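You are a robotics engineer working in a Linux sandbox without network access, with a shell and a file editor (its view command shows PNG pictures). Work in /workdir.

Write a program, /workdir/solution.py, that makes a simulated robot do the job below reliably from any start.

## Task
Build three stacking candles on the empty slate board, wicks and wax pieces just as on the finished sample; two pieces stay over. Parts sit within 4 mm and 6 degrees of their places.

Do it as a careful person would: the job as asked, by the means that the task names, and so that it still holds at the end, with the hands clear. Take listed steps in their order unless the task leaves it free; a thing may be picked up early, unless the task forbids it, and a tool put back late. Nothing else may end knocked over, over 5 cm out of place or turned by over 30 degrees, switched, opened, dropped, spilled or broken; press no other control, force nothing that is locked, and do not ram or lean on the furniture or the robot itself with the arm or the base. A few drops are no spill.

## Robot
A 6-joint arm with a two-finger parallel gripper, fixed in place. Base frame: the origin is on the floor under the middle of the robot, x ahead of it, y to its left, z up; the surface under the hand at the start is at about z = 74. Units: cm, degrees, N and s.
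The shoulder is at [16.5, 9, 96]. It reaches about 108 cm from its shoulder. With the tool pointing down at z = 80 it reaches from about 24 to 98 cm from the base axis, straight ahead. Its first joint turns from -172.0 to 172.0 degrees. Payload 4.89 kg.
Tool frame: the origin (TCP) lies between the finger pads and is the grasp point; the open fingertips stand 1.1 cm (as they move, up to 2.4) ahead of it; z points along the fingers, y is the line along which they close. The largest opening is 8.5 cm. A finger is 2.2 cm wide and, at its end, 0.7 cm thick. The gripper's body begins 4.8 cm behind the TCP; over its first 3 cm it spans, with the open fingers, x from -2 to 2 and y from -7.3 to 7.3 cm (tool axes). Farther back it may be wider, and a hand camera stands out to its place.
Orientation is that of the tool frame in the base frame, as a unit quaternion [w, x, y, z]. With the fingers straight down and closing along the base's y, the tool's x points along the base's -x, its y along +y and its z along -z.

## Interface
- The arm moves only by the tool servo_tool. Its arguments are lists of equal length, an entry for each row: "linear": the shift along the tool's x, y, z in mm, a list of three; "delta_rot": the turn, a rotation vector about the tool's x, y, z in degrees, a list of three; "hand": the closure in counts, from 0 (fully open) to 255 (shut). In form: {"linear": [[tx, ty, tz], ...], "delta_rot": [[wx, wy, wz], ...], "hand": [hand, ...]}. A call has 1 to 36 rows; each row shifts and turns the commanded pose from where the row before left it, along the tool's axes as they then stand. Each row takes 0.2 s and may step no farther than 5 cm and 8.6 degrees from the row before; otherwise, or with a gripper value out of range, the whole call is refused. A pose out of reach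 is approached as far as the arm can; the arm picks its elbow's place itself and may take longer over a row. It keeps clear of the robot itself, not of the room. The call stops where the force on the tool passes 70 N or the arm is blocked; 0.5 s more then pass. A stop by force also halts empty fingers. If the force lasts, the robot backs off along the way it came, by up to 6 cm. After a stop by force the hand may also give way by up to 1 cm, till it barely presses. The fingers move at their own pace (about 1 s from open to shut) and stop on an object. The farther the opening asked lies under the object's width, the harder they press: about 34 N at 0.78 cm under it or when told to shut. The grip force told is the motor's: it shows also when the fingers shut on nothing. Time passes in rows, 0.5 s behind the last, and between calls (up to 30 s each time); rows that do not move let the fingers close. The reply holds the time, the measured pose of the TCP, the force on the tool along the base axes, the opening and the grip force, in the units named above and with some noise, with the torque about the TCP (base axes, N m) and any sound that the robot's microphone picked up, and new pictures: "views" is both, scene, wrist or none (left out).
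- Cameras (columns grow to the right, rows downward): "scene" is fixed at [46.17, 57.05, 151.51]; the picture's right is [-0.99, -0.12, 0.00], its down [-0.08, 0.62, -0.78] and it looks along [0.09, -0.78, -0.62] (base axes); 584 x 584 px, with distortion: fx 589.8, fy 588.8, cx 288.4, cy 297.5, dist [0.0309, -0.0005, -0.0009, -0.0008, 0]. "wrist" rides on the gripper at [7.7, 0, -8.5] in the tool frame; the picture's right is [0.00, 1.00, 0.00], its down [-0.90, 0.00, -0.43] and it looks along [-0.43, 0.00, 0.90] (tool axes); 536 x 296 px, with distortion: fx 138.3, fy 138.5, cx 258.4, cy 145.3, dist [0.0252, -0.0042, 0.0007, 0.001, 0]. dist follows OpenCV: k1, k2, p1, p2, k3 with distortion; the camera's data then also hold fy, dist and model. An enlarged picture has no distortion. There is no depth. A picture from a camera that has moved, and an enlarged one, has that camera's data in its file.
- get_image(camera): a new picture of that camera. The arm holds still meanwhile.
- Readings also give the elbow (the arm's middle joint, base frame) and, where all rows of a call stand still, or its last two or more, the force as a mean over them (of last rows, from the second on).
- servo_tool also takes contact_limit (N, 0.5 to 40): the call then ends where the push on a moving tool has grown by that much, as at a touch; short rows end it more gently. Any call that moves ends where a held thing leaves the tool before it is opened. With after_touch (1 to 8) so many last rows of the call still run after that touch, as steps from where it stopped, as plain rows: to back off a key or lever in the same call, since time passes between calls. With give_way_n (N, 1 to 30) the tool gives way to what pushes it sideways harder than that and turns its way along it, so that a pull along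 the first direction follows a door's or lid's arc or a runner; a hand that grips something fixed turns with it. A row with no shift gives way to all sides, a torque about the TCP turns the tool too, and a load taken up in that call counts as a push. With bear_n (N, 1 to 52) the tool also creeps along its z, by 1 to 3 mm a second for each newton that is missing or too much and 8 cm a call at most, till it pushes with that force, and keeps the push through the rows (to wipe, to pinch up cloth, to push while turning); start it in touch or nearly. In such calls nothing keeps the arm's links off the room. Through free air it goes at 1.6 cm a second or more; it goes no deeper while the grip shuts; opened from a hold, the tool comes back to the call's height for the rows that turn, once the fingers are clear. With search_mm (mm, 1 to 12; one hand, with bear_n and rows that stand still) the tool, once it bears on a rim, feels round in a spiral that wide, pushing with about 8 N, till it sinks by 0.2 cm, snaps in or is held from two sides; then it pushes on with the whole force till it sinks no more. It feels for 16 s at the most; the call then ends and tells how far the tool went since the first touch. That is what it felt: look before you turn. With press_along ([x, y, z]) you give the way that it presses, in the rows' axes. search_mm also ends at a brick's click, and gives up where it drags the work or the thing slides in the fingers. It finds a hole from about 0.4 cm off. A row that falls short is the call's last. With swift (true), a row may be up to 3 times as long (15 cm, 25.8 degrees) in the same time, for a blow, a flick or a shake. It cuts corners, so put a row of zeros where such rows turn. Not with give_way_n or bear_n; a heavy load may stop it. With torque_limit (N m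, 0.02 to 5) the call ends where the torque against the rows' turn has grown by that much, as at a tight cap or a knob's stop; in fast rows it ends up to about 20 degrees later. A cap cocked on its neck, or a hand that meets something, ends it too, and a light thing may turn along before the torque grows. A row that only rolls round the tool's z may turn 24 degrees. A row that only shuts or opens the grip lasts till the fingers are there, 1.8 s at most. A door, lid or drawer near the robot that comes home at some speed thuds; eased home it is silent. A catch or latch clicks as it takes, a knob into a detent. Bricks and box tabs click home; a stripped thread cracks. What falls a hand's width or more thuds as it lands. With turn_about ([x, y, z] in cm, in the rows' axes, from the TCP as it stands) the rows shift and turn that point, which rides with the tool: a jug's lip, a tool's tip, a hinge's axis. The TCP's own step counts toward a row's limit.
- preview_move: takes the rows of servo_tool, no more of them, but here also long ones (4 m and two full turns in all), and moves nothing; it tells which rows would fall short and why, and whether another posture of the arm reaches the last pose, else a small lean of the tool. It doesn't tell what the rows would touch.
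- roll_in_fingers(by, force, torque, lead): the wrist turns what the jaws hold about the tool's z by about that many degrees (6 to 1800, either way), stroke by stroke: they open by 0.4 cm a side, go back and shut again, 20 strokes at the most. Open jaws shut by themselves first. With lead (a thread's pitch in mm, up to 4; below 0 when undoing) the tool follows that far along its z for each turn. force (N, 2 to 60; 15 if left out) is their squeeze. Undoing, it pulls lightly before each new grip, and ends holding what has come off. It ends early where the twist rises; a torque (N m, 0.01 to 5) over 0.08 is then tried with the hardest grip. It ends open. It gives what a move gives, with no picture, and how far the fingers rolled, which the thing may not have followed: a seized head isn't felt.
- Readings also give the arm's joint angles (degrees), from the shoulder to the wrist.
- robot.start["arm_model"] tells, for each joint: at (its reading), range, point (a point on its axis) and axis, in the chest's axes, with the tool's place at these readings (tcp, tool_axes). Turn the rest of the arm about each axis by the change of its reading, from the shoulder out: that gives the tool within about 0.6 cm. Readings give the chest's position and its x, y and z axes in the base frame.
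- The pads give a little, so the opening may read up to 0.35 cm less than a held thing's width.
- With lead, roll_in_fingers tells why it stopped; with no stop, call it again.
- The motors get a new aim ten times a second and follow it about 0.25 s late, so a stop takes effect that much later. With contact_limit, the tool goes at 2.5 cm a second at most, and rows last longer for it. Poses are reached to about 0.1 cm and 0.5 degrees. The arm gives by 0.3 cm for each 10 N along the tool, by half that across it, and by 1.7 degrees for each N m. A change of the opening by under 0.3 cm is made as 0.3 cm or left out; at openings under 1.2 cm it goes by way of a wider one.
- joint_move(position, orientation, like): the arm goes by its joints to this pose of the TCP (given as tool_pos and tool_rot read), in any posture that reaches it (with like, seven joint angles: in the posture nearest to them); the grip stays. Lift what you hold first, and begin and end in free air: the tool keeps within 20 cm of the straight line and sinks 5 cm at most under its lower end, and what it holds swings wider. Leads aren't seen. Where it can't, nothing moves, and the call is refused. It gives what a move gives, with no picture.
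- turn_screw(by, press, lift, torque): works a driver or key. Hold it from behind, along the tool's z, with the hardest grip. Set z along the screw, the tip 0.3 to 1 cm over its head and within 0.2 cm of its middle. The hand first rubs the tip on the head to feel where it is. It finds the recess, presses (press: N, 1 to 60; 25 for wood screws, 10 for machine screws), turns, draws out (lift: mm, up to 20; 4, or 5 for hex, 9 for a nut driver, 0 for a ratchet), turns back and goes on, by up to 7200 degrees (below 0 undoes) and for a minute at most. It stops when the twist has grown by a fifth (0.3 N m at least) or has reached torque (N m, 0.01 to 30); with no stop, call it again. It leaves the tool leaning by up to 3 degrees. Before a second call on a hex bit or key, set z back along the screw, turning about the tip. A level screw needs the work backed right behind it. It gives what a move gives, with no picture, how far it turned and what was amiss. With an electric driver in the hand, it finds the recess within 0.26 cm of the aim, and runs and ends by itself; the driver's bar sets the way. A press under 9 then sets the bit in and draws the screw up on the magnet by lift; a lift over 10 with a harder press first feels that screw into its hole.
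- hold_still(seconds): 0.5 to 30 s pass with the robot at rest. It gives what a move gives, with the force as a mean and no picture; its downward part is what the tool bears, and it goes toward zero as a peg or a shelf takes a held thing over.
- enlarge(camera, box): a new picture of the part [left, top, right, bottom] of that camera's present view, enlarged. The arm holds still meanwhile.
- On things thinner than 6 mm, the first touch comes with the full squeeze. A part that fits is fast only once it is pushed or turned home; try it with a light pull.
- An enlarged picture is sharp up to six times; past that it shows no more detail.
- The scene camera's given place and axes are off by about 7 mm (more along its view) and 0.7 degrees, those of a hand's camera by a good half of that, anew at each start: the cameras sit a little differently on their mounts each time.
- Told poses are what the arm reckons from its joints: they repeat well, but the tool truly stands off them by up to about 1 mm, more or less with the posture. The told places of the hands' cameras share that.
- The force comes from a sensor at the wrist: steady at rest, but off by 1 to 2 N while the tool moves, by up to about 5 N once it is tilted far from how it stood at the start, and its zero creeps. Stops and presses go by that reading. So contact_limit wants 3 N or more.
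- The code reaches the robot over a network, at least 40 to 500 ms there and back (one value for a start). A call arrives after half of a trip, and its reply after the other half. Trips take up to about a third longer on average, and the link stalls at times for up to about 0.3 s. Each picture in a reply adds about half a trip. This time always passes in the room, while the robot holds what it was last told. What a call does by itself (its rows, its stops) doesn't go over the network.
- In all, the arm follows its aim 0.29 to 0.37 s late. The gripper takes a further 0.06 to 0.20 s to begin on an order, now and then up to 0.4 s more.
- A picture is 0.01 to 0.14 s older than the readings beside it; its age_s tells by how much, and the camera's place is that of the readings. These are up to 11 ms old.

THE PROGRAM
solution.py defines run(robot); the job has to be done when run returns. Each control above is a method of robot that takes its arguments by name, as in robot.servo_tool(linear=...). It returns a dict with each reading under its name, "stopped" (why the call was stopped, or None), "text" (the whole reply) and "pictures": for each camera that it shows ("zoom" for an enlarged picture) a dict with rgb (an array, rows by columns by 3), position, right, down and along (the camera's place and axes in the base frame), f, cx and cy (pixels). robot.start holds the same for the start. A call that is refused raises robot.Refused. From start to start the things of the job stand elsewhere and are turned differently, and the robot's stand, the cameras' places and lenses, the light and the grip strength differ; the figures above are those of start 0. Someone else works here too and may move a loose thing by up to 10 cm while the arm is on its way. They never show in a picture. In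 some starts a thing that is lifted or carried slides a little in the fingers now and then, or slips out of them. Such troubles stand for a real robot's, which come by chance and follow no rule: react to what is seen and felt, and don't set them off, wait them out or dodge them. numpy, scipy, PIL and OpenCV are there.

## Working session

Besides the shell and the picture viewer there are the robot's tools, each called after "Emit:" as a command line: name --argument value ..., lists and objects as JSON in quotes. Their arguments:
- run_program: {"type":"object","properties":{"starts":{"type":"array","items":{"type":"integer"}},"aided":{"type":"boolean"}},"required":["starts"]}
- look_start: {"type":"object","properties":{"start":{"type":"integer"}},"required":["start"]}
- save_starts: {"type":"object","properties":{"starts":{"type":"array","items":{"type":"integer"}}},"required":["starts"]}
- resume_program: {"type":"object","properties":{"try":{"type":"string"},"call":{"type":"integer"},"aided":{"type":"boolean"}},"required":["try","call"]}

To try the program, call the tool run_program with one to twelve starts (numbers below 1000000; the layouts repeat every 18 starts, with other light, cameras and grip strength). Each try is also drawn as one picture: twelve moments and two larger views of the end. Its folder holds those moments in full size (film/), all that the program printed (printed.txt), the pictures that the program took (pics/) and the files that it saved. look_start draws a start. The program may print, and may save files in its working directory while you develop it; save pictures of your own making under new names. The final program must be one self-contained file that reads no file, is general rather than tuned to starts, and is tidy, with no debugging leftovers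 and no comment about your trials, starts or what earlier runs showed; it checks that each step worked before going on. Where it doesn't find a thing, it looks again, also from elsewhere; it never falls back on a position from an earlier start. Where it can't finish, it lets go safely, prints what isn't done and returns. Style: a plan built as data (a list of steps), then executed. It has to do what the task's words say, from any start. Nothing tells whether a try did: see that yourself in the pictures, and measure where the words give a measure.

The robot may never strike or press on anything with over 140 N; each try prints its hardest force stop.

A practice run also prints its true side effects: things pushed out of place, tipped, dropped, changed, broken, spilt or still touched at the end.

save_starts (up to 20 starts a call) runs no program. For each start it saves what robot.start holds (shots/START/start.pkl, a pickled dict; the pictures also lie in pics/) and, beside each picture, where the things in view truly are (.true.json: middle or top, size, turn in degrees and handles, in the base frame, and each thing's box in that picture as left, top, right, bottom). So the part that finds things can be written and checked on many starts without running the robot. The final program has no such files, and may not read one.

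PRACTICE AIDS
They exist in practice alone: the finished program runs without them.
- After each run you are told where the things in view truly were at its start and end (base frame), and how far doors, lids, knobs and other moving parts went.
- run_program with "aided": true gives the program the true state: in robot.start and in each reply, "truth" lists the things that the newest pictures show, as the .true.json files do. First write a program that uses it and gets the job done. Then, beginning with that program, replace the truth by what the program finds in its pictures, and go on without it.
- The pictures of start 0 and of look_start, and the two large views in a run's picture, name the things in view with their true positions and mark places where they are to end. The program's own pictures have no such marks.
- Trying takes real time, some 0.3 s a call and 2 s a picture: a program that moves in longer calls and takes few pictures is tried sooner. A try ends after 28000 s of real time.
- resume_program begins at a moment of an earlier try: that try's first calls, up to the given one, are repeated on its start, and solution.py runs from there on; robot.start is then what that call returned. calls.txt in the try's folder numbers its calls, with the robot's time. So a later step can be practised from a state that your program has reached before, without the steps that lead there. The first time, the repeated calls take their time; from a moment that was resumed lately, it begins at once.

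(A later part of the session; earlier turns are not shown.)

```bash
cd /workdir; cat src/e_scene.py src/f_look.py
```

```text
# --------------------------------------------------------------------------------------- scene

@dataclass
class Solid:
    """A block that stands on the origin of its frame, with its upright edges rounded."""
    frame: Frame
    size: tuple
    rounding: float = 0.0

    @staticmethod
    def under(frame, size, centre=(0, 0, 0)):
        """The block whose top has its middle at this point of the frame."""
        return Solid(Frame(frame.out(centre - UP * size[2]), frame.axes), size)

    @staticmethod
    def post(frame, radius, height):
        return Solid(frame, (2 * radius, 2 * radius, height), radius)

    def grown(self, margin):
        return Solid(self.frame.carry(Frame(-UP * margin)), np.add(self.size, 2 * margin), self.rounding)

    @property
    def top(self):
        return self.corners()[:, 2].max()

    def corners(self):
        flat = (circle(self.rounding, 0, 12)[:, None] + rectangle(
            self.size[0] - 2 * self.rounding, self.size[1] - 2 * self.rounding)[:, 0]).reshape(-1, 3)
        return self.frame.out(np.concatenate([flat, flat + UP * self.size[2]]))

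    def distance(self, points):
        x, y, z = np.moveaxis(abs(self.frame.into(points) - UP * self.size[2] / 2), -1, 0)
        x, y = x - self.size[0] / 2 + self.rounding, y - self.size[1] / 2 + self.rounding
        return outside(outside(x, y) - self.rounding, z - self.size[2] / 2)


def outside(a, b):
    """The signed distance from the corner of the plane where both a and b are negative."""
    return np.hypot(np.maximum(a, 0), np.maximum(b, 0)) + np.minimum(np.maximum(a, b), 0)


@dataclass(eq=False)
class Piece:
    shape: Shape
    colour: np.ndarray
    frame: Frame

    @property
    def solid(self):
        return Solid.post(self.frame, self.shape.radius, self.shape.height)

    @property
    def middle(self):
        return self.frame.out(UP * self.shape.height / 2)

    @property
    def points(self):
        return self.frame.out(self.shape.rings.reshape(-1, 3))

    @property
    def spheres(self):
        radius, height = self.shape.radius, self.shape.height
        return np.concatenate([np.column_stack([circle(radius - 0.5, z, 12), [0.6] * 12])
                               for z in (0.6, height - 0.6)])


@dataclass(eq=False)
class Wick:
    """Its frame stands at its foot, with z along it."""
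    length: float
    frame: Frame

    @property
    def solid(self):
        return Solid.post(self.frame, WICK_RADIUS, self.length)

    @property
    def tip(self):
        return self.frame.out(UP * self.length)

    @property
    def points(self):
        return self.solid.corners()

    @property
    def spheres(self):
        return chain(UP * WICK_RADIUS, UP * (self.length - WICK_RADIUS), WICK_RADIUS + 0.05)

    def at(self, z):
        """The point of its axis at this height."""
        axis = self.frame.axes[:, 2]
        return self.frame.place + axis * (z - self.frame.place[2]) / axis[2]


@dataclass(eq=False)
class Layer:
    """A piece as the sample shows it, with its seat on the board, and the loose one that is like it."""
    shape: Shape
    colour: np.ndarray
    seat: Frame
    piece: Piece = None
    placed: bool = False


@dataclass(eq=False)
class Candle:
    number: int
    wick: Wick
    layers: list

    @property
    def socket(self):
        return SOCKETS[self.number - 1]

    def upright_wick(self, board):
        return Wick(self.wick.length, board.carry(Frame(self.socket - UP * SOCKET_DEPTH)))

    @property
    def pieces(self):
        return [layer.piece for layer in self.layers if layer.placed]


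@dataclass
class Scene:
    """What is known of the workplace. Until it has been looked over, anything may stand on it."""
    table: Frame
    board: Frame = None
    sample: Frame = None
    rack: Frame = None
    wicks: list = field(default_factory=list)
    kit: list = field(default_factory=list)  # all pieces
    loose: list = field(default_factory=list)  # those that are known to lie on the table
    candles: list = field(default_factory=list)

    @property
    def things(self):
        return [*self.wicks, *self.loose, *[p for candle in self.candles for p in candle.pieces]]

    @property
    def needed(self):
        """The loose pieces that belong on a candle."""
        return [layer.piece for candle in self.candles for layer in candle.layers
                if layer.piece in self.loose]

    def room(self):
        length, depth = TABLE_SIZE
        return [Solid.under(self.table, (400, depth, 80)),
                Solid.under(self.table, (400, 40, 200), (0, depth / 2 + 20, 120)),
                Solid.under(self.table, (400, 2 * WINDOW_DEPTH, 90), (0, depth / 2, SILL_TOP + 90)),
                Solid.under(self.table, (400, 2 * SILL_DEPTH, SILL_TOP - SILL_UNDER),
                            (0, depth / 2, SILL_TOP)),
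                Solid.under(self.table, (80, 120, 15), (length / 2 + 46, 0, 15))]

    def sample_candles(self):
        return [Solid.post(self.sample.carry(Frame(socket)), SHAPES["disc"].radius,
                           max(WICK_LENGTHS) - SOCKET_DEPTH) for socket in SOCKETS]

    def stands(self):
        return [Solid.under(self.board, BOARD_SIZE), Solid.under(self.rack, RACK_SIZE),
                Solid.under(self.sample, BOARD_SIZE), *self.sample_candles()]

    def solids(self, without=()):
        if not self.wicks:
            return [*self.room(), Solid(self.table, (*TABLE_SIZE, max(WICK_LENGTHS) + 2))]
        return [*self.room(), *self.stands(), *[t.solid for t in self.things if t not in without]]

    def move_stand(self, name, frame):
        """Notes where a board or the rack now is. What stands on it has gone along."""
        old = getattr(self, name)
        for thing in self.things:
            if within(*old.into(thing.frame.place)[:2], RACK_SIZE if name == "rack" else BOARD_SIZE):
                thing.frame = frame.carry(old.relative(thing.frame))
        setattr(self, name, frame)


@dataclass
class Room:
    """Tells where the hand, with this opening and this load, stays clear of these solids."""
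    solids: list
    shoulder: np.ndarray
    opening: float
    load: np.ndarray = field(default_factory=lambda: np.zeros((0, 4)))

    def clearance(self, poses):
        """The least distance to anything, up to 3 cm, at each pose; -inf where out of reach."""
        poses = np.reshape(poses, (-1, 5))
        tools = [tool_frame(pose) for pose in poses]
        hand = np.concatenate([finger_spheres(self.opening), HAND_SPHERES, self.load])
        arm, reachable, swing = arm_spheres(tools, self.shoulder)
        spheres = np.concatenate([[carried(tool, hand) for tool in tools], arm], axis=1)
        low = (spheres[..., :3] - spheres[..., 3:]).min(axis=1) - 3
        high = (spheres[..., :3] + spheres[..., 3:]).max(axis=1) + 3
        gaps = np.where(reachable & (abs(swing - poses[:, 3]) < 160), 3.0, -np.inf)
        for solid in self.solids:
            corners = solid.corners()
            near = ((low < corners.max(axis=0)) & (high > corners.min(axis=0))).all(1) & (gaps > -3)
            if near.any():
                distance = solid.distance(spheres[near, :, :3]) - spheres[near, :, 3]
                gaps[near] = np.minimum(gaps[near], distance.min(axis=1))
        return gaps

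    def rising(self, poses, rise):
        """The least clearance on the way straight up from each of these poses."""
        return np.min([self.clearance(shifted(np.array(poses), UP * z))
                       for z in np.linspace(0, rise, int(rise / 1.3) + 2)], axis=0)

    def route(self, start, goal, inward, margin=1.6):
        """The corners of the shortest clear way by places above and behind its ends, or None."""
        ends = np.array([start, goal])
        tight = np.minimum(self.clearance(ends), margin) - 0.15
        nodes = np.array([shifted(end, UP * rise + back * distance) for end in ends
                          for back in (-direction(end[3]), inward)
                          for rise, distance in lattice([0, 4, 9, 17, 28], [0, 6, 13, 24])])
        nodes = np.concatenate([ends, np.unique(nodes[self.clearance(nodes) > margin], axis=0)])

        def is_clear(a, b):
            poses = between(a, b, 1.0, 2.5)
            from_ends = np.linalg.norm(poses[:, None, :3] - ends[:, :3], axis=2)
            needed = np.minimum((np.maximum(tight, -2) + 0.12 * from_ends).min(axis=1), margin)
            return all((self.clearance(poses[k::4]) >= needed[k::4]).all()
                       for k in range(min(4, len(poses))))

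        def cost(a, b):
            return np.linalg.norm((nodes[a] - nodes[b]) * [1, 1, 1, 0.3, 0.3])

        queue, done = [(0.0, 0.0, [0])], set()
        while queue:
            _, spent, way = heapq.heappop(queue)
            if way[-1] in done or (len(way) > 1 and not is_clear(*nodes[way[-2:]])):
                continue
            if way[-1] == 1:
                return nodes[way[1:]]
            done.add(way[-1])
            for node in set(range(len(nodes))) - done:
                total = spent + cost(way[-1], node) + 4
                heapq.heappush(queue, (total + cost(node, 1), total, [*way, node]))
        return None
# ------------------------------------------------------------------------------------- looking

DETOURS = (0, 0, 14, -14, 24, -24)  # by how many degrees each attempt comes from another side


class Worker:
    """The arm, what it holds and what it knows of the scene."""

    def __init__(self, robot):
        self.arm = Arm(robot)
        shots = [Shot.of(robot.start["pictures"][camera]) for camera in ("scene", "wrist")]
        self.scene = Scene(spot_table(shots)[1])
        self.held, self.hold = None, None  # a thing, and its frame within that of the tool
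        self.attempt = 0  # how often the present step has failed

    @property
    def detour(self):
        return DETOURS[self.attempt]

    @property
    def to_wall(self):
        """The heading that faces the wall."""
        return wrap(self.scene.table.yaw + 90)

    def facing(self, board):
        """The heading that faces a board's long side squarely."""
        return self.to_wall + wrap(board.yaw + 90 - self.to_wall, 180)

    def room(self):
        room = Room(self.scene.solids([self.held]), self.arm.shoulder, self.arm.opening)
        return replace(room, load=carried(self.hold, self.held.spheres)) if self.held else room

    def travel(self, goal):
        """Goes round the things in the way; slowly, where it has to pass close by them."""
        for margin, step in ((1.6, 3.5), (0.7, 1.2)):
            corners = self.room().route(self.arm.pose, goal, -direction(self.to_wall), margin)
            if corners is not None:
                return self.arm.move(*corners, step=step)
        raise Failed("there is no clear way for the hand")

    def face(self, target, spot, heading, lean):
        """Brings the target to this spot of the tool frame, from the nearest clear direction."""
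        changes = lattice(span(60, 15), np.arange(0, 41, 10), [0, 3, 7, 12])
        changes = changes[np.argsort(np.linalg.norm(changes * [1, 1.2, 3], axis=1), kind="stable")]
        poses = np.array([putting(spot + UP * back, target, heading + self.detour + swing,
                                  min(lean + more, 45)) for swing, more, back in changes])
        room = self.room()
        for batch in np.array_split(poses, 10):
            for pose in batch[room.clearance(batch) > 1.8][:1]:
                return self.travel(pose)
        raise Failed("there is no clear place to look from")

    def both_sides(self, target, spot, heading, lean, swing):
        """Faces the target from the left and from the right, and yields at each halt."""
        for side in sorted((heading - swing, heading + swing), key=lambda h: abs(h - self.arm.pose[3])):
            yield self.face(target, spot, side, lean)

    def snap(self, points, margin, *subjects):
        """A picture in which the things that stand before the subjects are marked as hidden."""
        shot = self.arm.snap(points, margin)
        if self.held:
            self.held.frame = self.arm.tool.carry(self.hold)
        eye = shot.camera.place
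        depth = min((apart(subject.frame.place, eye) for subject in subjects), default=np.inf)
        return shot.behind(thing.points for thing in {*self.scene.things, self.held} - {None, *subjects}
                           if apart(thing.frame.place, eye) < depth - 1)


def stations(worker):
    """Takes the hand along the table, high above it. Yields how far along it is at each halt."""
    side = -1 if worker.scene.table.into(worker.arm.tool.place)[0] > 0 else 1
    for along in side * span(44, 22):
        target = worker.scene.table.out([along - worker.detour / 4, -2.5, 0])
        worker.face(target, (1.5, 0, 31), worker.to_wall - worker.detour * 0.7, 0)
        yield along


def overview(worker):
    """Wide pictures of the whole table."""
    if not worker.held:
        worker.arm.grip(FULL_OPENING)
    depth = TABLE_SIZE[1] / 2
    return [worker.arm.snap(worker.scene.table.out([[along, -depth, 3], [along, depth, 3]]), 4.5)
            for along in stations(worker)]


def table_view(shots, table, height):
    return TopView.of(shots, Frame(table.place + UP * height, table.axes), TABLE_SIZE, 0.5)


def find_board(shots, table, apart_from):
    rough = spot_board(table_view(shots, table, BOARD_SIZE[2]), apart_from)[1]
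    return locate(shots, BOARD_EDGES, rough, 1.5, 3)


def find_rack(shots, scene):
    boards = [Solid.under(frame, BOARD_SIZE).corners() for frame in (scene.board, scene.sample)]
    view = table_view([shot.behind(boards) for shot in shots], scene.table, RACK_SIZE[2])
    return locate(shots, RACK_EDGES, spot_rack(view)[1], 3.0, 6)


def find_stands(worker):
    """Finds the table, the empty board, the sample and the rack, and calibrates the camera."""
    worker.scene, worker.arm.mount = Scene(worker.scene.table), np.zeros(7)
    scene, shots = worker.scene, overview(worker)
    board = spot_board(table_view(shots, scene.table, BOARD_SIZE[2]))[1]
    board, mount = align(shots, BOARD_EDGES, board, (1, 1, 0, 0, 0, 3), 1, mount_spread=MOUNT_SPREAD)
    shots = [shot.corrected(mount) for shot in shots]
    if edge_support(shots, BOARD_EDGES, board) < 0.5:
        raise Failed("the empty board is not in view")
    scene.table = align(shots, TABLE_EDGES, scene.table, (3, 3, 0, 0, 0, 2), 4)[0]
    scene.board = numbered(shots, board)
    scene.sample = numbered(shots, find_board(shots, scene.table, apart_from=board))
    scene.rack = find_rack(shots, scene)
    scene.wicks = [Wick(max(WICK_LENGTHS), scene.rack.carry(Frame(hole - UP * RACK_DEPTH)))
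                   for hole in RACK_HOLES]
    worker.arm.mount = mount
    calibrate(worker)


def calibrate(worker):
    """Finds how the hand camera truly sits, from the saucers as seen from several sides."""
    scene, shots = worker.scene, []
    for swing, lean, spot in ((65, 15, (-1, 0, 14)), (35, 30, (3.5, 0, 12)), (0, 35, (4.5, 0, 11.5)),
                              (0, 0, (-3, 0, 12)), (0, -15, (-6.5, 0, 13)), (-35, 30, (7, 0, 19)),
                              (-65, 10, (1, 0, 22))):
        worker.face(scene.board.place, spot, worker.to_wall + swing, lean)
        shots.append(worker.arm.snap(scene.board.out(SOCKETS), SAUCER_RADIUS + 1))
    board, mount = align(shots, SAUCERS, scene.board, (0.5, 0.5, 0.1, 0, 0, 1), 0.6,
                         mount_spread=MOUNT_SPREAD)
    if edge_support([shot.corrected(mount) for shot in shots], SAUCERS, board) < 0.6:
        raise Failed("the pictures of the saucers do not agree")
    scene.board, worker.arm.mount = board, worker.arm.mount + mount


def track_stands(scene, shots):
    """Notices if a board or the rack is no longer where it stood."""
    for name, model, find in (
            ("board", BOARD_EDGES, lambda: find_board(shots, scene.table, scene.sample)),
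            ("sample", BOARD_EDGES, lambda: find_board(shots, scene.table, scene.board)),
            ("rack", RACK_EDGES, lambda: find_rack(shots, scene))):
        old, new = getattr(scene, name), find()
        if edge_support(shots, model, new) > edge_support(shots, model, old) + 0.2:
            scene.move_stand(name, Frame.level([*new.place[:2], old.place[2]],
                                               old.yaw + wrap(new.yaw - old.yaw, 180)))


def identify(shots, place):
    """The piece that these pictures show near that place, if any."""
    frames = {shape: locate(shots, shape, Frame(place), 2.0, shape.period / 2)
              for shape in SHAPES.values()}
    supports = {shape: edge_support(shots, shape, frame) for shape, frame in frames.items()}
    *_, second, shape = sorted(supports, key=supports.get)
    if supports[shape] < max(0.36, 1.1 * supports[second]) or not shows_hole(shots, shape, frames[shape]):
        return None
    return Piece(shape, colour_of(shots, shape, frames[shape]), frames[shape])


def recognize(scene, seen, held):
    """The piece of the kit, of those whose place is unknown, that is most like the one seen."""
    alike = [piece for piece in scene.kit
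             if piece.shape is seen.shape and piece not in (held, *scene.things)]
    piece = min(alike, key=lambda piece: np.linalg.norm(piece.colour - seen.colour), default=seen)
    piece.frame = seen.frame
    return piece


def find_pieces(worker):
    """Looks closely, from two sides, wherever the wide pictures show something round and new."""
    scene, wide = worker.scene, overview(worker)
    track_stands(scene, wide)
    stands = [solid.corners() for solid in scene.stands()]
    places = spot_pieces([shot.behind(stands) for shot in wide], scene.table)
    gaps = {piece: apart(places, piece.frame.place).min(initial=np.inf) for piece in scene.loose}
    scene.loose = [piece for piece, gap in gaps.items() if gap < 1.2 and piece in scene.kit]
    places = [place for place in [*places, *[p.frame.place for p, gap in gaps.items() if gap >= 1.2]]
              if all(apart(place, piece.middle) > 2 for piece in scene.loose)]
    shots = [[] for _ in places]
    for along in stations(worker) if places else ():
        for place, views in zip(places, shots):
            if abs(np.clip(scene.table.into(place)[0], -43, 43) - along) < 22.1:
                views.append(worker.arm.snap(place + UP * 2, 4.5).behind(stands))
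    for place, views in zip(places, shots):
        seen = identify(views, place)
        if seen and all(apart(seen.middle, piece.middle) > 3 for piece in scene.loose):
            scene.loose.append(recognize(scene, seen, worker.held))


def fit_wick(shots, model, foot):
    """The frame of a wick that stands in a hole with its foot about there."""
    turns = [turn([x, y, 0]) for x, y in lattice(span(4.8, 0.6), span(4.8, 0.6)) if np.hypot(x, y) < 5]
    frame = scan(shots, model, turns, foot + lattice(span(0.2, 0.1), span(0.2, 0.1), [0.0]), 0.12)
    return align(shots, model, frame, (0.1, 0.1, 0, 1, 1, 0), 0.15)[0]


def shows_tip(shots, length, frame):
    return edge_support(shots, Stick(length, length - 2.2, length), frame) > 0.42


def find_wicks(worker):
    """Finds how the wicks stand in the rack and which length is where."""
    scene, longest = worker.scene, max(WICK_LENGTHS)
    racks, views = [], [[] for _ in scene.wicks]
    for _ in worker.both_sides(scene.rack.place + UP * 8, (0, 0, 16), worker.to_wall, 25, 40):
        racks.append(worker.arm.snap(scene.rack.out(block(RACK_SIZE)), 1.5))
        for wick, shots in zip(scene.wicks, views):
            shots.append(worker.arm.snap(wick.frame.place + np.outer([2, longest], UP), 1.0))
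    scene.move_stand("rack", locate(racks, RACK_EDGES, scene.rack, 1.5, 4))
    wicks = []
    for wick, shots in zip(scene.wicks, views):
        frame = fit_wick(shots, Stick(longest, 2.5, min(WICK_LENGTHS) - 0.6), wick.frame.place)
        wicks.append(Wick(max((n for n in WICK_LENGTHS if shows_tip(shots, n, frame)), default=0), frame))
    if sorted(wick.length for wick in wicks) != list(WICK_LENGTHS):
        raise Failed("the rack does not show three different wicks")
    scene.wicks = wicks
```

```bash
cd /workdir; cat src/h_handle.py src/j_plan.py
```

```text
# ------------------------------------------------------------------------------------ handling

WORK_LEANS = (35, 40, 30, 22)  # for threading, in order of preference
OTHER_LEANS = (20, 0, 10, 30, 35, 40)
GRIP_DEPTH = 1.0  # how far the fingertips reach past the axis of what they grip
GRIP_GAP, SQUEEZE = 1.8, 1.2  # how much wider the fingers open, and how much narrower they shut
HOVER, TIGHTEST = 5.0, 0.35
TOUCH = 5.0


def pinch_spot(width):
    """The point of the tool frame that lies on the axis of a gripped thing."""
    return UP * (fingertip(width) - GRIP_DEPTH)


def grip_height(shape, lean):
    """A piece is gripped at its waist, but with the fingers clear of what it stands on."""
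    lean = np.radians(lean)
    return max(shape.waist, 0.25 + GRIP_DEPTH * np.cos(lean) + FINGER_WIDTH / 2 * abs(np.sin(lean)))


def grasp_pose(shape, place, heading, lean):
    return putting(pinch_spot(shape.width), place + UP * grip_height(shape, lean), heading, lean)


def flat_heading(shape, yaw, near):
    """The nearest heading at which the fingers close on two flat sides of a piece."""
    return near + wrap(yaw + shape.period / 2 + 90 - near, shape.period) if shape.period else near


def best_grasp(worker, solids, piece, lean, rise, near, loaded=False):
    """The best pose for holding a piece where it stands and lifting it, and its clearance."""
    shape, frame = piece.shape, piece.frame
    headings = flat_heading(shape, frame.yaw, near) + span(180, shape.period or 15)
    poses = [grasp_pose(shape, frame.place, heading, lean) for heading in headings]
    room = Room([solid for solid in solids if solid.top > frame.place[2] + 0.3],
                worker.arm.shoulder, shape.width + GRIP_GAP)
    if loaded:
        room.load = carried(tool_frame(poses[0]).relative(frame), piece.spheres)
    gaps = room.rising(poses, rise)
    best = np.argmax(np.minimum(gaps, 1.2) - abs(headings - near) / 200 - (gaps < TIGHTEST))
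    return gaps[best], poses[best]


def pick_up(worker, solids, piece, lean):
    return best_grasp(worker, solids, piece, lean, HOVER, worker.to_wall + 3 * worker.detour)


def any_grasp(worker, piece, ignoring=()):
    """The best pose for just lifting a piece, were these things not there, and its clearance."""
    return max((pick_up(worker, worker.scene.solids([piece, *ignoring]), piece, lean)
                for lean in OTHER_LEANS), key=lambda option: min(option[0], 1.2))


def delivery(worker, solids, board, candle, layer, lean):
    """The pose that sets a piece on its seat, and the clearance on the way down from the tip."""
    seated, wick = replace(layer.piece, frame=board.carry(layer.seat)), candle.upright_wick(board)
    return best_grasp(worker, [*solids, wick.solid], seated, lean,
                      wick.tip[2] + 1.2 - seated.frame.place[2], worker.facing(board), loaded=True)


def has_way_out(worker, scene, piece, pose):
    """Whether a piece that is taken in this pose can be carried off with room to spare."""
    room = Room(scene.solids([piece]), worker.arm.shoulder, piece.shape.width + GRIP_GAP,
                carried(tool_frame(pose).relative(piece.frame), piece.spheres))
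    open_air = hand_pose(scene.table.out([0, -TABLE_SIZE[1] / 3, 28]), worker.to_wall, pose[4])
    return room.route(shifted(pose, UP * HOVER), open_air, -direction(worker.to_wall)) is not None


def working_grasp(worker, scene, candle, layer):
    """A pose for taking a piece from which it can also be threaded, or None if there is none."""
    solids, options = scene.solids([layer.piece, candle.wick]), []
    for rank, lean in enumerate(WORK_LEANS):
        gap, pose = pick_up(worker, scene.solids([layer.piece]), layer.piece, lean)
        if gap > TIGHTEST:
            gap = min(gap, 1.6 * delivery(worker, solids, scene.board, candle, layer, lean)[0])
        if gap > 0.55 and has_way_out(worker, scene, layer.piece, pose):
            if gap > 1.0:
                return pose
            options.append((gap - 0.1 * rank, pose))
    return max(options, key=lambda option: option[0], default=(0, None))[1]


def upright_lean(hold):
    x, _, z = hold.axes[:, 2]
    return angle_of([-z, -x])


def upright_pose(hold, place, heading):
    """The hand pose that stands the held thing upright at this place."""
    return putting(hold.place, place, heading, upright_lean(hold))


def width_of(thing):
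    return thing.shape.width if isinstance(thing, Piece) else 2 * WICK_RADIUS


def close_on(worker, thing):
    """Grips a thing that is between the fingers, which bring it to their middle."""
    arm, width = worker.arm, width_of(thing)
    arm.grip(max(width - SQUEEZE, 0))
    if not width - 0.4 < arm.opening < width + 0.3:
        arm.grip(width + GRIP_GAP)
        draw_back(worker)
        raise Failed("the fingers did not close on it as they should")
    worker.held, worker.hold = thing, arm.tool.relative(thing.frame)
    worker.hold.place[1] = 0


def is_holding(worker):
    return worker.held and worker.arm.opening > width_of(worker.held) - 0.45


def drawn_back(pose):
    return shifted(pose, UP * 3 - direction(pose[3]) * 4.5)


def draw_back(worker):
    worker.arm.move(drawn_back(worker.arm.pose), step=1.5)


def let_go(worker):
    thing, worker.held = worker.held, None
    thing.frame = worker.arm.tool.carry(worker.hold)
    worker.arm.grip(max(width_of(thing), worker.arm.opening) + GRIP_GAP)


def lower(worker, pose, slow=0.7):
    """Goes down to a pose, the last stretch slowly. Tells by how much a touch left it short."""
    arm = worker.arm
    if arm.pose[2] < pose[2] + slow + 0.3 or not arm.feel(shifted(pose, UP * slow), TOUCH + 2):
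        arm.feel(pose, TOUCH, step=0.12)
    return arm.pose[2] - pose[2]


def take_piece(worker, piece, pose):
    """Looks at a loose piece from above and from between the fingers, and lifts it."""
    arm, shape = worker.arm, piece.shape
    arm.grip(shape.width + GRIP_GAP)
    worker.travel(shifted(pose, UP * HOVER))
    shots = [worker.snap(piece.middle, shape.radius + 1.3, piece)]
    frame = locate(shots, shape, piece.frame, 0.8, min(shape.period / 2, 10))
    present = edge_support(shots, shape, frame) > 0.4
    if present:
        pose = grasp_pose(shape, frame.place, flat_heading(shape, frame.yaw, pose[3]), pose[4])
        arm.move(shifted(pose, UP * (HOVER - 0.5)))
        present = not arm.feel(pose, TOUCH + 2)
    if present:
        arm.settle(pose)
        shots.append(worker.snap(piece.middle, shape.radius + 0.8, piece))
        frame = align(shots, shape, frame, (0.2, 0.2, 0.08, 0, 0, 2 * bool(shape.period)), 0.15)[0]
        present = edge_support(shots[1:], shape, frame) > 0.35
    if not present:
        worker.scene.loose.remove(piece)
        arm.move(shifted(pose, UP * HOVER))
        raise Failed("the piece is not where it was")
    piece.frame = frame
    worker.scene.loose.remove(piece)
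    close_on(worker, piece)
    arm.move(shifted(pose, UP * HOVER), step=1.5)


def check_hold(worker):
    """Finds how the piece sits in the fingers by now: it may have slid down in them, and swung."""
    piece, shape, tool = worker.held, worker.held.shape, worker.arm.tool
    piece.frame, basis = tool.carry(worker.hold), turn(UP * worker.arm.pose[3])
    shots = [worker.snap([piece.middle, piece.middle - UP * 1.5], shape.radius + 0.8, piece)]

    def fitted(start, handicap):
        spread = (0.15, 0.05, 0.3, 0, 3, 2 * bool(shape.period))
        frame = align(shots, shape, start, spread, 0.2, basis)[0]
        return edge_support(shots, shape, frame) - handicap, frame

    fits = [fitted(piece.frame, 0)]
    middles = piece.middle + lattice(span(0.6, 0.2), [0], span(1.2, 0.08) - 0.9) @ basis.T
    for swing in span(16, 4) if fits[0][0] < 0.68 else ():
        axes = turn(basis[:, 1] * swing) @ piece.frame.axes
        start = scan(shots, shape, [axes], middles - axes[:, 2] * shape.height / 2, 0.1)
        fits.append(fitted(start, 0.05 + 0.01 * abs(swing)))
    support, frame = max(fits, key=lambda fit: fit[0])
    if not is_holding(worker) or support < 0.3:
        raise Failed("the piece does not sit in the fingers as it should")
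    worker.hold, piece.frame = tool.relative(frame), frame


def has_slid(worker):
    """Whether the piece hangs too low or too much askew in the fingers to be threaded."""
    shape, lean = worker.held.shape, upright_lean(worker.hold)
    drop = worker.hold.into(pinch_spot(shape.width))[2] - grip_height(shape, lean)
    return drop > 1.0 or not min(WORK_LEANS) - 4 < lean < max(WORK_LEANS) + 4


def free_places(table, solids, near):
    """Places on the table with room all around, the nearest first."""
    places = table.out(lattice(*[span(size / 2 - 6, 2) for size in TABLE_SIZE], [0.0]))
    gaps = np.min([solid.distance(places + UP) for solid in solids], axis=0)
    places, gaps = places[gaps > 4], gaps[gaps > 4]
    return places[np.argsort(apart(places, near) - 5 * np.minimum(gaps, 7))]


def set_down(worker, obstacles=()):
    """Puts the piece on a free place where it can be taken for threading despite these obstacles."""
    arm, piece = worker.arm, worker.held
    room = Room([*worker.scene.solids([piece])[1:], *obstacles], arm.shoulder,
                piece.shape.width + GRIP_GAP)

    def standing(place, heading):
        return putting(worker.hold.place, place, heading, min(upright_lean(worker.hold), 44))

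    places = free_places(worker.scene.table, room.solids, arm.tool.place)
    for place, swing in itertools.product(places, (0, -30, 30)):
        heading = worker.to_wall + swing
        later = grasp_pose(piece.shape, place, heading, WORK_LEANS[0])
        if room.rising([standing(place, heading), later], HOVER).min() > 1.5:
            break
    else:
        raise Failed("there is no free place on the table")
    worker.travel(standing(place + UP * HOVER, heading))
    with suppress(Failed):
        check_hold(worker)
    arm.move(standing(place + UP * 3, heading))
    lower(worker, standing(place - UP * 0.2, heading))
    let_go(worker)
    piece.frame = Frame.level(place, piece.frame.yaw)
    worker.scene.loose.append(piece)
    arm.move(shifted(arm.pose, UP * HOVER))
# ------------------------------------------------------------------------------------ the plan

MAX_DRAW = 4.2


@dataclass
class Step:
    title: str
    action: Callable
    arguments: tuple = ()


SURVEY = [Step("find the boards and the rack", find_stands),
          Step("find the wicks", find_wicks),
          Step("find the wax pieces", find_pieces),
          Step("read the sample", read_sample)]


def working_place(worker):
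    """The nearest place for the board at which every piece passes the window sill on its way."""
    scene = worker.scene
    for way in (0, *np.linspace(1.2, MAX_DRAW, 6)):
        board = Frame(scene.board.place - direction(worker.facing(scene.board)) * way, scene.board.axes)
        if all(delivery(worker, [solid.grown(0.55) for solid in scene.room()[1:]], board, candle, layer, WORK_LEANS[0])[0] > 0.55
               for candle in scene.candles for layer in candle.layers):
            break
    return board


def cramped_pieces(worker, board):
    """The pieces that, when their turn comes, could not be taken in a way fit for threading."""
    candles = [replace(candle, wick=candle.upright_wick(board)) for candle in worker.scene.candles]
    scene = replace(worker.scene, board=board, loose=list(worker.scene.loose),
                    wicks=[candle.wick for candle in candles])
    cramped = []
    for candle in candles:
        for layer in candle.layers:
            if working_grasp(worker, scene, candle, layer) is None:
                cramped.append(layer.piece)
            scene.loose.remove(layer.piece)
            scene.loose.append(replace(layer.piece, frame=board.carry(layer.seat)))
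    return cramped


def plan_job(worker):
    scene, board, steps = worker.scene, working_place(worker), []
    if apart(board.place, scene.board.place) > 0:
        steps.append(Step("draw the board out from the sill", draw_board, (wall_gap(scene, board),)))
    candles = [Solid.post(board.carry(Frame(candle.socket)), SAUCER_RADIUS, candle.wick.length)
               for candle in scene.candles]
    steps += [Step(f"move a {piece.shape.name} to a free place", move_aside, (piece, candles))
              for piece in cramped_pieces(worker, board)
              if any_grasp(worker, piece, scene.needed)[0] > TIGHTEST]
    steps += [Step(f"stand the wick of candle {candle.number}", stand_wick, (candle,))
              for candle in sorted(scene.candles, key=lambda c: scene.table.into(c.wick.frame.place)[1])]
    steps += [Step(f"put the {layer.shape.name}, piece {k}, on candle {candle.number}", thread,
                   (candle, layer))
              for candle in scene.candles for k, layer in enumerate(candle.layers, 1)]
    return steps


def free_hand(worker):
    """Sets down a piece that is still in the hand."""
    worker.arm.pause()
    if not is_holding(worker):
        worker.held = None
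    if isinstance(worker.held, Piece):
        set_down(worker)


def recover(worker):
    """Looks over the table anew after a failure."""
    free_hand(worker)
    if worker.scene.loose:
        find_pieces(worker)


def execute(worker, steps):
    """Carries out the steps, and gives those that are left when one fails for good."""
    for done, step in enumerate(steps):
        for worker.attempt in range(len(DETOURS)):
            try:
                if worker.attempt:
                    recover(worker)
                step.action(worker, *step.arguments)
                break
            except (Failed, worker.arm.robot.Refused) as trouble:
                print(f"Trouble with '{step.title}': {trouble}.")
        else:
            return steps[done:]
    return []


def withdraw(worker):
    """Leaves the hand empty, and clear of the work."""
    worker.attempt = 0
    with suppress(Failed, worker.arm.robot.Refused):
        free_hand(worker)
    with suppress(Failed, worker.arm.robot.Refused):
        worker.face(worker.scene.table.place, (1.5, 0, 36), worker.to_wall, 0)


def run(robot):
    worker = Worker(robot)
    left = execute(worker, SURVEY) or execute(worker, plan_job(worker))
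    withdraw(worker)
    print("\n".join(f"Not done: {step.title}." for step in left) or "The three candles are built.")
```

```bash
cd /workdir; cat src/i_steps.py; cat w/rec.py; cat w/load.py; cat w/ed.py
```

```text
# ------------------------------------------------------------------------------ steps of the job
# A step may be called again after it has failed, and then goes on from the state that it finds.

def inspect(worker, candle, piece=None):
    """Looks at a candle from two sides and finds how its board and its wick stand.

    Gives close pictures of the piece, which is the one on top.
    """
    scene, upright = worker.scene, candle.upright_wick(worker.scene.board)
    stack = [*candle.pieces, piece] if piece else candle.pieces
    top = max((p.solid.top for p in stack), default=scene.board.place[2])
    covers = [p.points for p in stack]
    boards, wicks, pieces = [], [], []
    for _ in worker.both_sides(upright.at(max(upright.tip[2] - 7, top + 5)), (-4, 0, 9),
                               worker.facing(scene.board), 40, 30):
        boards.append(worker.snap(scene.board.out(block(BOARD_SIZE)), 0.5).behind(covers))
        wicks.append(worker.snap([upright.at(top - 4 * bool(piece)), upright.tip], 2.5,
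                                 candle.wick, *stack))
    board = align(boards, BOARD_EDGES, scene.board, (0.3, 0.3, 0, 0, 0, 1), 0.4)[0]
    if edge_support(boards, BOARD_EDGES, board) < 0.35:
        raise Failed("the board is not where it was")
    if apart(board.out(SOCKETS), scene.board.out(SOCKETS)).max() > 0.17:
        scene.move_stand("board", board)
    foot = candle.upright_wick(scene.board).frame.place
    bare = Stick(upright.length, top - foot[2] + 0.1, upright.length)
    frame = fit_wick(wicks, bare, foot)
    frame = align(wicks, bare, frame, (0.05, 0.05, 0.1, 0.5, 0.5, 0), 0.1)[0]
    if edge_support(wicks, replace(bare, low=max(bare.low, bare.length - 2.2)), frame) < 0.33:
        raise Failed("the wick does not stand in its socket")
    candle.wick.frame = frame
    return wicks


def draw_board(worker, gap):
    """Hooks the fingertips behind the board and draws it to this distance from the wall."""
    scene, arm = worker.scene, worker.arm
    heading, board = worker.facing(scene.board), scene.board
    ahead, way = direction(heading), gap - wall_gap(scene, board)
    if way > 0.4:
        arm.grip(FULL_OPENING)
        edge = board.place + ahead * (BOARD_SIZE[1] / 2 + 0.6) - UP * SAUCER_RISE
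        hook = np.array([FINGER_WIDTH / 2, 0, fingertip(FULL_OPENING) - 1.2])
        poses = np.array([putting(hook, edge, heading, lean) for lean in (25, 30, 35, 40)])
        pose = poses[np.argmax(np.minimum(worker.room().clearance(shifted(poses, UP * 3.5)), 1.5))]
        worker.travel(shifted(pose, UP * 3.5))
        if not arm.feel(pose, TOUCH + 2):
            arm.feel(shifted(pose, -ahead * (way + 1.1)), 40, step=0.25)
        drawn = max((pose - arm.pose)[:3] @ ahead - 1.1, 0)
        arm.move(shifted(arm.pose, ahead * 0.5), shifted(arm.pose, ahead * 0.5 + UP * 3.5), step=1.0)
        board = Frame(board.place - ahead * drawn, board.axes)
    shots = [arm.snap(board.out(SOCKETS), SAUCER_RADIUS + 2)
             for _ in worker.both_sides(board.place, (1, 0, 13), heading, 20, 35)]
    board = locate(shots, SAUCERS, board, 1.0, 4)
    if edge_support(shots, SAUCERS, board) < 0.6:
        raise Failed("the board is not where it should be")
    scene.board = board
    if wall_gap(scene, board) < gap - 0.5:
        raise Failed("the board is still too near to the wall")


def wall_gap(scene, board):
    return TABLE_SIZE[1] / 2 - scene.table.into(board.place)[1]


def move_aside(worker, piece, obstacles, patience=2):
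    """Moves a piece from a cramped place to a free one, after the pieces that are in the way."""
    if piece not in worker.scene.loose:
        raise Failed("the piece is not to be seen")
    gap, pose = any_grasp(worker, piece)
    if gap < 0.6 and patience:
        others = [other for other in worker.scene.needed if other is not piece]
        pose = any_grasp(worker, piece, others)[1]
        for other in others:
            room = Room([other.solid], worker.arm.shoulder, piece.shape.width + GRIP_GAP)
            if room.rising([pose], HOVER)[0] < 0.8:
                move_aside(worker, other, [*obstacles, Solid.post(piece.frame, 10, 1)], patience - 1)
        gap, pose = any_grasp(worker, piece)
    if gap < TIGHTEST:
        raise Failed("the fingers cannot get at the piece")
    take_piece(worker, piece, pose)
    set_down(worker, obstacles)


def take_wick(worker, wick):
    scene, arm = worker.scene, worker.arm
    spot, height = pinch_spot(2 * WICK_RADIUS), scene.rack.place[2] + 3
    axis = np.array([*wick.at(scene.rack.place[2] - 1)[:2], height])
    arm.grip(2 * WICK_RADIUS + GRIP_GAP)
    room = Room(scene.solids([wick]), arm.shoulder, arm.opening)
    headings = worker.to_wall + worker.detour + span(60, 15)
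    gaps = room.rising([putting(spot, axis, heading, WORK_LEANS[0]) for heading in headings], 2.5)
    heading = headings[np.argmax(np.minimum(gaps, 1.2) - abs(span(60, 15)) / 200)]
    ahead = direction(heading)
    pose = putting(spot, axis + ahead * ((wick.at(height) - axis) @ ahead), heading, WORK_LEANS[0])
    worker.travel(shifted(pose, UP * 2 - ahead * 4.5))
    blocked = arm.feel(pose, TOUCH)
    arm.settle(arm.pose if blocked else pose)
    stretch = Stick(wick.length, RACK_DEPTH + 0.2, RACK_DEPTH + 6)
    shots = [worker.snap([wick.at(height - 3), wick.at(height + 2)], 1.0, wick)]
    seen = align(shots, stretch, wick.frame, (0, 0.15, 0, 1, 0, 0), 0.3, tool_frame([0, 0, 0, heading + 180, 0]).axes)[0]
    if blocked or edge_support(shots, stretch, seen) < 0.35:
        draw_back(worker)
        raise Failed("the wick is not where it was")
    close_on(worker, wick)
    along = unit(worker.hold.axes[:, 2] * [1, 0, 1])
    worker.hold.axes = turn([0, angle_of(along[[2, 0]]), 0])
    lifted = shifted(pose, UP * (RACK_DEPTH + 0.35))
    arm.move(lifted, shifted(lifted, UP * 0.1 - ahead * 3), step=0.7)


def insert_wick(worker, candle):
    """Puts the foot of the wick into its socket, by sight and then by touch."""
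    scene, arm, wick = worker.scene, worker.arm, candle.wick
    mouth, heading = scene.board.out(candle.socket), worker.facing(scene.board) + worker.detour
    worker.travel(upright_pose(worker.hold, mouth + UP * 1.5, heading))
    for _ in range(3):
        arm.settle(upright_pose(worker.hold, mouth + UP * 1.0, heading))
        shots = [worker.snap([mouth, mouth + UP * 3], SAUCER_RADIUS, wick)]
        basis = np.stack([direction(heading), direction(heading + 90), UP], axis=1)
        lower_end = Stick(wick.length, 0, 4.5)
        frame = align(shots, lower_end, wick.frame, (0.05, 0.1, 0.5, 0.5, 0, 0), 0.5, basis)[0]
        worker.hold, shots = arm.tool.relative(frame), [shots[0].behind([wick.points])]
        board = align(shots, SAUCERS, scene.board, (0.2, 0.2, 0, 0, 0, 0), 0.25)[0]
        if edge_support(shots, SAUCERS, board) < 0.4:
            raise Failed("the board is not where it was")
        mouth = board.out(candle.socket)
        arm.settle(upright_pose(worker.hold, mouth + UP * 0.5, heading))
        arm.feel(upright_pose(worker.hold, mouth - UP * (SOCKET_DEPTH - 0.1), heading), 8, step=0.12)
        if not is_holding(worker) or arm.tool.out(worker.hold.place)[2] < mouth[2] - 0.3:
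            break
        arm.move(shifted(arm.pose, UP * 1.0))
    else:
        raise Failed("the wick does not go into its socket")
    let_go(worker)
    draw_back(worker)


def stand_wick(worker, candle):
    scene, wick = worker.scene, candle.wick
    if worker.held is not wick and within(*scene.rack.into(wick.frame.place)[:2], RACK_SIZE):
        take_wick(worker, wick)
    if worker.held is wick:
        insert_wick(worker, candle)
    inspect(worker, candle)


def seat_pose(worker, place, layer, heading):
    """The hand pose, near this heading, that stands the held piece there, turned as its layer is."""
    if layer.shape.period:
        yaw = tool_frame(upright_pose(worker.hold, place, heading)).carry(worker.hold).yaw
        heading += wrap(worker.scene.board.carry(layer.seat).yaw - yaw, layer.shape.period)
    return upright_pose(worker.hold, place, heading)


def seat_piece(worker, layer, heading):
    """Takes a piece that is on its wick down to its seat, and lets go of it."""
    pose = seat_pose(worker, worker.scene.board.out(layer.seat.place - UP * 0.15), layer, heading)
    for _ in range(3):
        if not is_holding(worker) or lower(worker, pose) < 1.2:
            break
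    let_go(worker)
    draw_back(worker)


def slip_on(worker, candle, layer):
    """Brings the piece before the tip of the wick, checks the hold, and threads it."""
    scene, arm, wick = worker.scene, worker.arm, candle.wick
    seat, solids = scene.board.out(layer.seat.place), scene.solids([wick, layer.piece])
    heading = delivery(worker, solids, scene.board, candle, layer, upright_lean(worker.hold))[1][3]
    before = wick.tip + UP * 0.9 - direction(heading) * (layer.shape.radius + 1.8)

    def at(place):
        return seat_pose(worker, place, layer, heading)

    worker.travel(at(before))
    check_hold(worker)
    if has_slid(worker):
        raise Failed("the piece has slid in the fingers")
    arm.move(at(before))
    blocked = arm.feel(at(wick.tip + UP * 0.6), TOUCH + 2)
    engaged = max(wick.tip[2] - 1.3, seat[2] + 1)
    if not blocked:
        arm.settle(at(wick.tip + UP * 0.6))
        blocked = arm.feel(at(wick.at(engaged)), TOUCH, step=0.15)
    if blocked and is_holding(worker):
        arm.move(at(wick.tip + UP * 0.6), at(before), step=0.7)
        raise Failed("the piece does not go over the tip of the wick")
    if is_holding(worker):
        arm.feel(at(np.array([*seat[:2], max(engaged - 2, seat[2] + 0.7)])), TOUCH + 2)
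    seat_piece(worker, layer, heading)


def reseat(worker, layer):
    """Takes hold of a piece that sits off or turned on its wick, and sets it right."""
    scene, arm, piece = worker.scene, worker.arm, layer.piece
    gap, pose = max((best_grasp(worker, scene.solids([piece]), piece, lean, 0.5,
                                worker.facing(scene.board)) for lean in WORK_LEANS[:2]),
                    key=lambda option: min(option[0], 1.0))
    if gap < TIGHTEST:
        raise Failed("the fingers cannot get at the piece")
    arm.grip(piece.shape.width + GRIP_GAP)
    worker.travel(drawn_back(pose))
    if arm.feel(pose, TOUCH + 2):
        draw_back(worker)
        raise Failed("the fingers met something on the way to the piece")
    close_on(worker, piece)
    arm.feel(shifted(pose, UP * 0.5), TOUCH + 2, step=0.2)
    above = worker.scene.board.out(layer.seat.place + UP * 0.5)
    arm.feel(seat_pose(worker, above, layer, pose[3]), TOUCH + 2, step=0.2)
    seat_piece(worker, layer, pose[3])


def misfit_of(worker, candle, layer):
    """Makes sure that the piece is on its seat. Tells how far it is off, as a share of the limits."""
    piece, shape = layer.piece, layer.shape
    piece.frame = worker.scene.board.carry(layer.seat)
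    shots = inspect(worker, candle, piece)
    seat = worker.scene.board.carry(layer.seat)
    frame = locate(shots, shape, seat, 0.5, shape.period / 2)
    layer.placed = edge_support(shots, shape, frame) > 0.4
    if not layer.placed:
        raise Failed("the piece is not on its seat")
    piece.frame = frame
    turned = abs(wrap(frame.yaw - seat.yaw, shape.period)) if shape.period else 0
    return max(apart(frame.place, seat.place) / PLACE_LIMIT, turned / TURN_LIMIT)


def thread(worker, candle, layer):
    scene, piece = worker.scene, layer.piece
    if piece in scene.loose:
        if worker.attempt or not candle.pieces:
            inspect(worker, candle)
        pose = working_grasp(worker, scene, candle, layer)
        if pose is None:
            move_aside(worker, piece, [])
            pose = working_grasp(worker, scene, candle, layer)
        if pose is None:
            raise Failed("there is no room for the hand")
        take_piece(worker, piece, pose)
        slip_on(worker, candle, layer)
    for allowed in (0.8, 1.0):
        if misfit_of(worker, candle, layer) < allowed:
            return
        reseat(worker, layer)
    raise Failed("the piece does not sit right")
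import pickle, os, time, traceback, sys
np.set_printoptions(precision=2,suppress=True,linewidth=200)
_snap=Arm.snap; _log=[]; _notes=[]; _W=[]; TAG=['']; _calls=[0]
def _note(*a):
    _notes.append(' '.join(str(x) for x in a)); open('notes.txt','a').write(_notes[-1]+'\n')
def _names(n=2):
    f=sys._getframe(n); names=[]
    while f and len(names)<6:
        if f.f_code.co_name[0] not in '<_': names.append(f.f_code.co_name)
        f=f.f_back
    return names
def _F(f): return None if f is None else (f.place.copy(),f.axes.copy())
def _state(w):
    sc=w.scene
    return dict(table=_F(sc.table),board=_F(sc.board),sample=_F(sc.sample),rack=_F(sc.rack),wicks=[(x.length,_F(x.frame)) for x in sc.wicks],
      pieces=[(p.shape.name,p.colour,_F(p.frame),p in sc.loose) for p in (sc.kit or sc.loose)],hold=_F(w.hold) if w.held else None,
      held=None if not w.held else (sc.kit.index(w.held) if w.held in sc.kit else w.held.length),mount=w.arm.mount.copy(),shoulder=w.arm.shoulder,
      candles=[(c.wick.length,[(sc.kit.index(l.piece),_F(l.seat),l.placed) for l in c.layers]) for c in sc.candles])
class _Robot:
    def __init__(s,r): s.r=r; s.start=r.start; s.Refused=r.Refused; s.last=None
    def __getattr__(s,n):
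        def f(**k):
            _calls[0]+=1; s.last=getattr(s.r,n)(**k); r=s.last
            if r.get('stopped') or r.get('sound') or 'thud' in r.get('text',''): _note('  #%d'%_calls[0],_names()[:4],'STOP',str(r.get('stopped'))[:110],r.get('tool_pos'),r.get('ft_force'),r.get('width'),[l for l in r['text'].split('\n') if 'thud' in l or 'sound' in l])
            return r
        return f
def _rec(self,target,radius):
    shot=_snap(self,target,radius); r=self.robot.last
    _log.append(dict(n=len(_log),call=_calls[0],tag=TAG[0],by=_names(),jpg=cv2.imencode('.png',r['pictures']['zoom']['rgb'])[1],cam=_F(shot.camera),focal=shot.focal,centre=shot.centre,hidden=np.packbits(shot.hidden,axis=None),tool=_F(self.tool),opening=self.opening,target=np.array(target),radius=radius,truth=r.get('truth'),clock=self.reading['clock'],state=_state(_W[0])))
    pickle.dump(_log[-1],open('log.pkl','ab')); _log[-1]=None
    return shot
Arm.snap=_rec
_init=Worker.__init__
def _i(self,robot): _W.append(self); _init(self,_Robot(robot))
Worker.__init__=_i
def _wrap(name,show):
    g=globals()[name]
    def f(*a,**k):
        r=g(*a,**k); by=_names()
        t=show(by,r,*a,**k)
        if t is not None: _note('   ',name,by[0],'pic',len(_log)-1,t)
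        return r
    globals()[name]=f
_QUIET=('fitted','identify','find_wicks','shows_tip','track_stands','locate','fit_wick')
_wrap('edge_support',lambda by,r,*a: None if by[0] in _QUIET else '%s %.2f'%(getattr(a[1],'name',type(a[1]).__name__),r))
def _d(f,g): return '%s rot %s'%(g.place-f.place,Rotation.from_matrix(g.axes@f.axes.T).as_rotvec(degrees=True).round(1))
_wrap('align',lambda by,r,sh,m,f,*a,**k: None if by[0] in _QUIET else '%s %s'%(getattr(m,'name',type(m).__name__),_d(f,r[0])))
_wrap('locate',lambda by,r,sh,m,f,*a,**k: None if 'identify' in by or 'track_stands' in by else '%s %s'%(getattr(m,'name',type(m).__name__),_d(f,r)))
_wrap('lower',lambda by,r,*a,**k:'short %.2f'%r)
_wrap('close_on',lambda by,r,w,t:'width %.2f pose %s'%(w.arm.opening,w.arm.pose))
_wrap('misfit_of',lambda by,r,*a:'%.2f'%r)
_ch=check_hold
def check_hold(w):
    f=w.arm.tool.carry(w.hold); _ch(w); g=w.held.frame; h=UP*w.held.shape.height/2
    _note('    check_hold pic',len(_log)-1,w.held.shape.name,(g.out(h)-f.out(h))@turn(UP*w.arm.pose[3]),'lean %.1f'%upright_lean(w.hold))
_execute=execute
def execute(worker,steps):
    def tag(step):
        def act(w,*a):
            TAG[0]=step.title; _note('#%d'%_calls[0],'t=%.0f'%w.arm.reading['clock'],step.title,'(attempt %d)'%w.attempt if w.attempt else '')
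            try: step.action(w,*a)
            except Failed as e: _note('  FAILED',e,[f.name for f in traceback.extract_tb(e.__traceback__)][1:]); raise
        return replace(step,action=act)
    return _execute(worker,[tag(s) for s in steps])
import glob,pickle,json,sys,time
import numpy as np
np.set_printoptions(precision=2,suppress=True,linewidth=200)
for _f in sorted(glob.glob('/workdir/src/[a-y]_*.py')):
    exec(compile(open(_f).read(),_f,'exec'),globals())
def truth(s):
    return {t['name']:t for t in json.load(open(f'/workdir/shots/{s}/pics/000_scene.true.json'))['things']}
def start(s): return pickle.load(open(f'/workdir/shots/{s}/start.pkl','rb'))
class _R: pass
def rawshot(f,s=10):
    d=pickle.load(open(f,'rb')); r=_R(); r.start=start(s); A=Arm(r); A.reading=d['arm']
    s=Shot.of(d['pictures']['zoom']); s.camera.place=A.tool.place+s.camera.axes@A.lens.axes.T@A.lens.place
    return s.behind_spheres(carried(A.tool,finger_spheres(A.opening)))
def draw(shot,items=(),scale=1,text=''):
    im=shot.rgb.copy(); im[shot.hidden>0]+=[0,25,25]; im=cv2.resize(im.clip(0,255).astype('u1'),None,fx=scale,fy=scale,interpolation=cv2.INTER_CUBIC)
    for m,f in items:
        pts,_=visible_edges(shot,m,f,150); px=shot.project(f.out(pts))
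        for q,ok in zip(px,shot.shows(px)):
            if ok: cv2.circle(im,tuple(int(v) for v in np.rint(((q+.5)*scale-.5)*16)),12,(0,255,255),-1,cv2.LINE_AA,4)
    cv2.putText(im,text,(5,16),0,.5,(255,255,255),3); cv2.putText(im,text,(5,16),0,.5,(0,0,0),1)
    return im
def sheet(ims,cols=3,f='/workdir/w/a.png'):
    h=max(i.shape[0] for i in ims); w=max(i.shape[1] for i in ims); o=np.zeros((h*((len(ims)+cols-1)//cols),w*cols,3),'u1')
    for k,i in enumerate(ims): o[k//cols*h:k//cols*h+i.shape[0],k%cols*w:k%cols*w+i.shape[1]]=i
    cv2.imwrite(f,o[...,::-1])
def topim(v,pts=(),scale=3):
    im=np.clip(150*np.exp(v.colour)*v.known[...,None],0,255).astype('u1').transpose(1,0,2)[::-1]; im=cv2.resize(im,None,fx=scale,fy=scale,interpolation=cv2.INTER_NEAREST)
    for p in pts:
        q=v.frame.into(p); cv2.circle(im,(int(im.shape[1]/2+q[0]/v.cell*scale),int(im.shape[0]/2-q[1]/v.cell*scale)),3,(0,0,0),-1)
    return im
def log(d):
    d=glob.glob(f'/workdir/runs/{d}')[0]; f=open(d+'/log.pkl','rb'); out=[]
    while True:
        try: out.append(pickle.load(f))
        except EOFError: return out
def shot_of(e):
    rgb=cv2.imdecode(e['jpg'],1); _r=cv2.GaussianBlur(rgb.astype(np.float32),(0,0),.7)
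    return Shot(_r,tones_of(_r),Frame(*e['cam']),e['focal'],e['centre'],np.unpackbits(e['hidden'])[:rgb.shape[0]*rgb.shape[1]].reshape(rgb.shape[:2]))
def scene_at(e):
    S=e['state']; F=lambda x: x and Frame(*x)
    sc=Scene(F(S['table']),F(S['board']),F(S['sample']),F(S['rack']),[Wick(l,F(f)) for l,f in S['wicks']])
    sc.kit=[Piece(SHAPES[n],c,F(f)) for n,c,f,_ in S['pieces']]; sc.loose=[p for p,x in zip(sc.kit,S['pieces']) if x[3]]
    sc.candles=[Candle(k+1,[w for w in sc.wicks if w.length==l][0],[Layer(sc.kit[i].shape,sc.kit[i].colour,F(f),sc.kit[i],pl) for i,f,pl in ls]) for k,(l,ls) in enumerate(S['candles'])]
    return sc
def worker_at(e):
    w=Worker.__new__(Worker); w.scene=scene_at(e); w.attempt=0; w.held=None; w.hold=None; w.arm=_R(); w.arm.shoulder=e['state']['shoulder']; w.arm.opening=e['opening']; return w
def tr(e): return {t['name']:t for t in (e['truth'] or [])}
def sub(f,a,b,n=1):
    f='/workdir/src/'+f; s=open(f).read(); assert a in s,(f,a); open(f,'w').write(s.replace(a,b,n))
def cut(f,a,b,new):
    f='/workdir/src/'+f; s=open(f).read(); i=s.index(a); j=s.index(b,i) if b else len(s); open(f,'w').write(s[:i]+new+s[j:])
```

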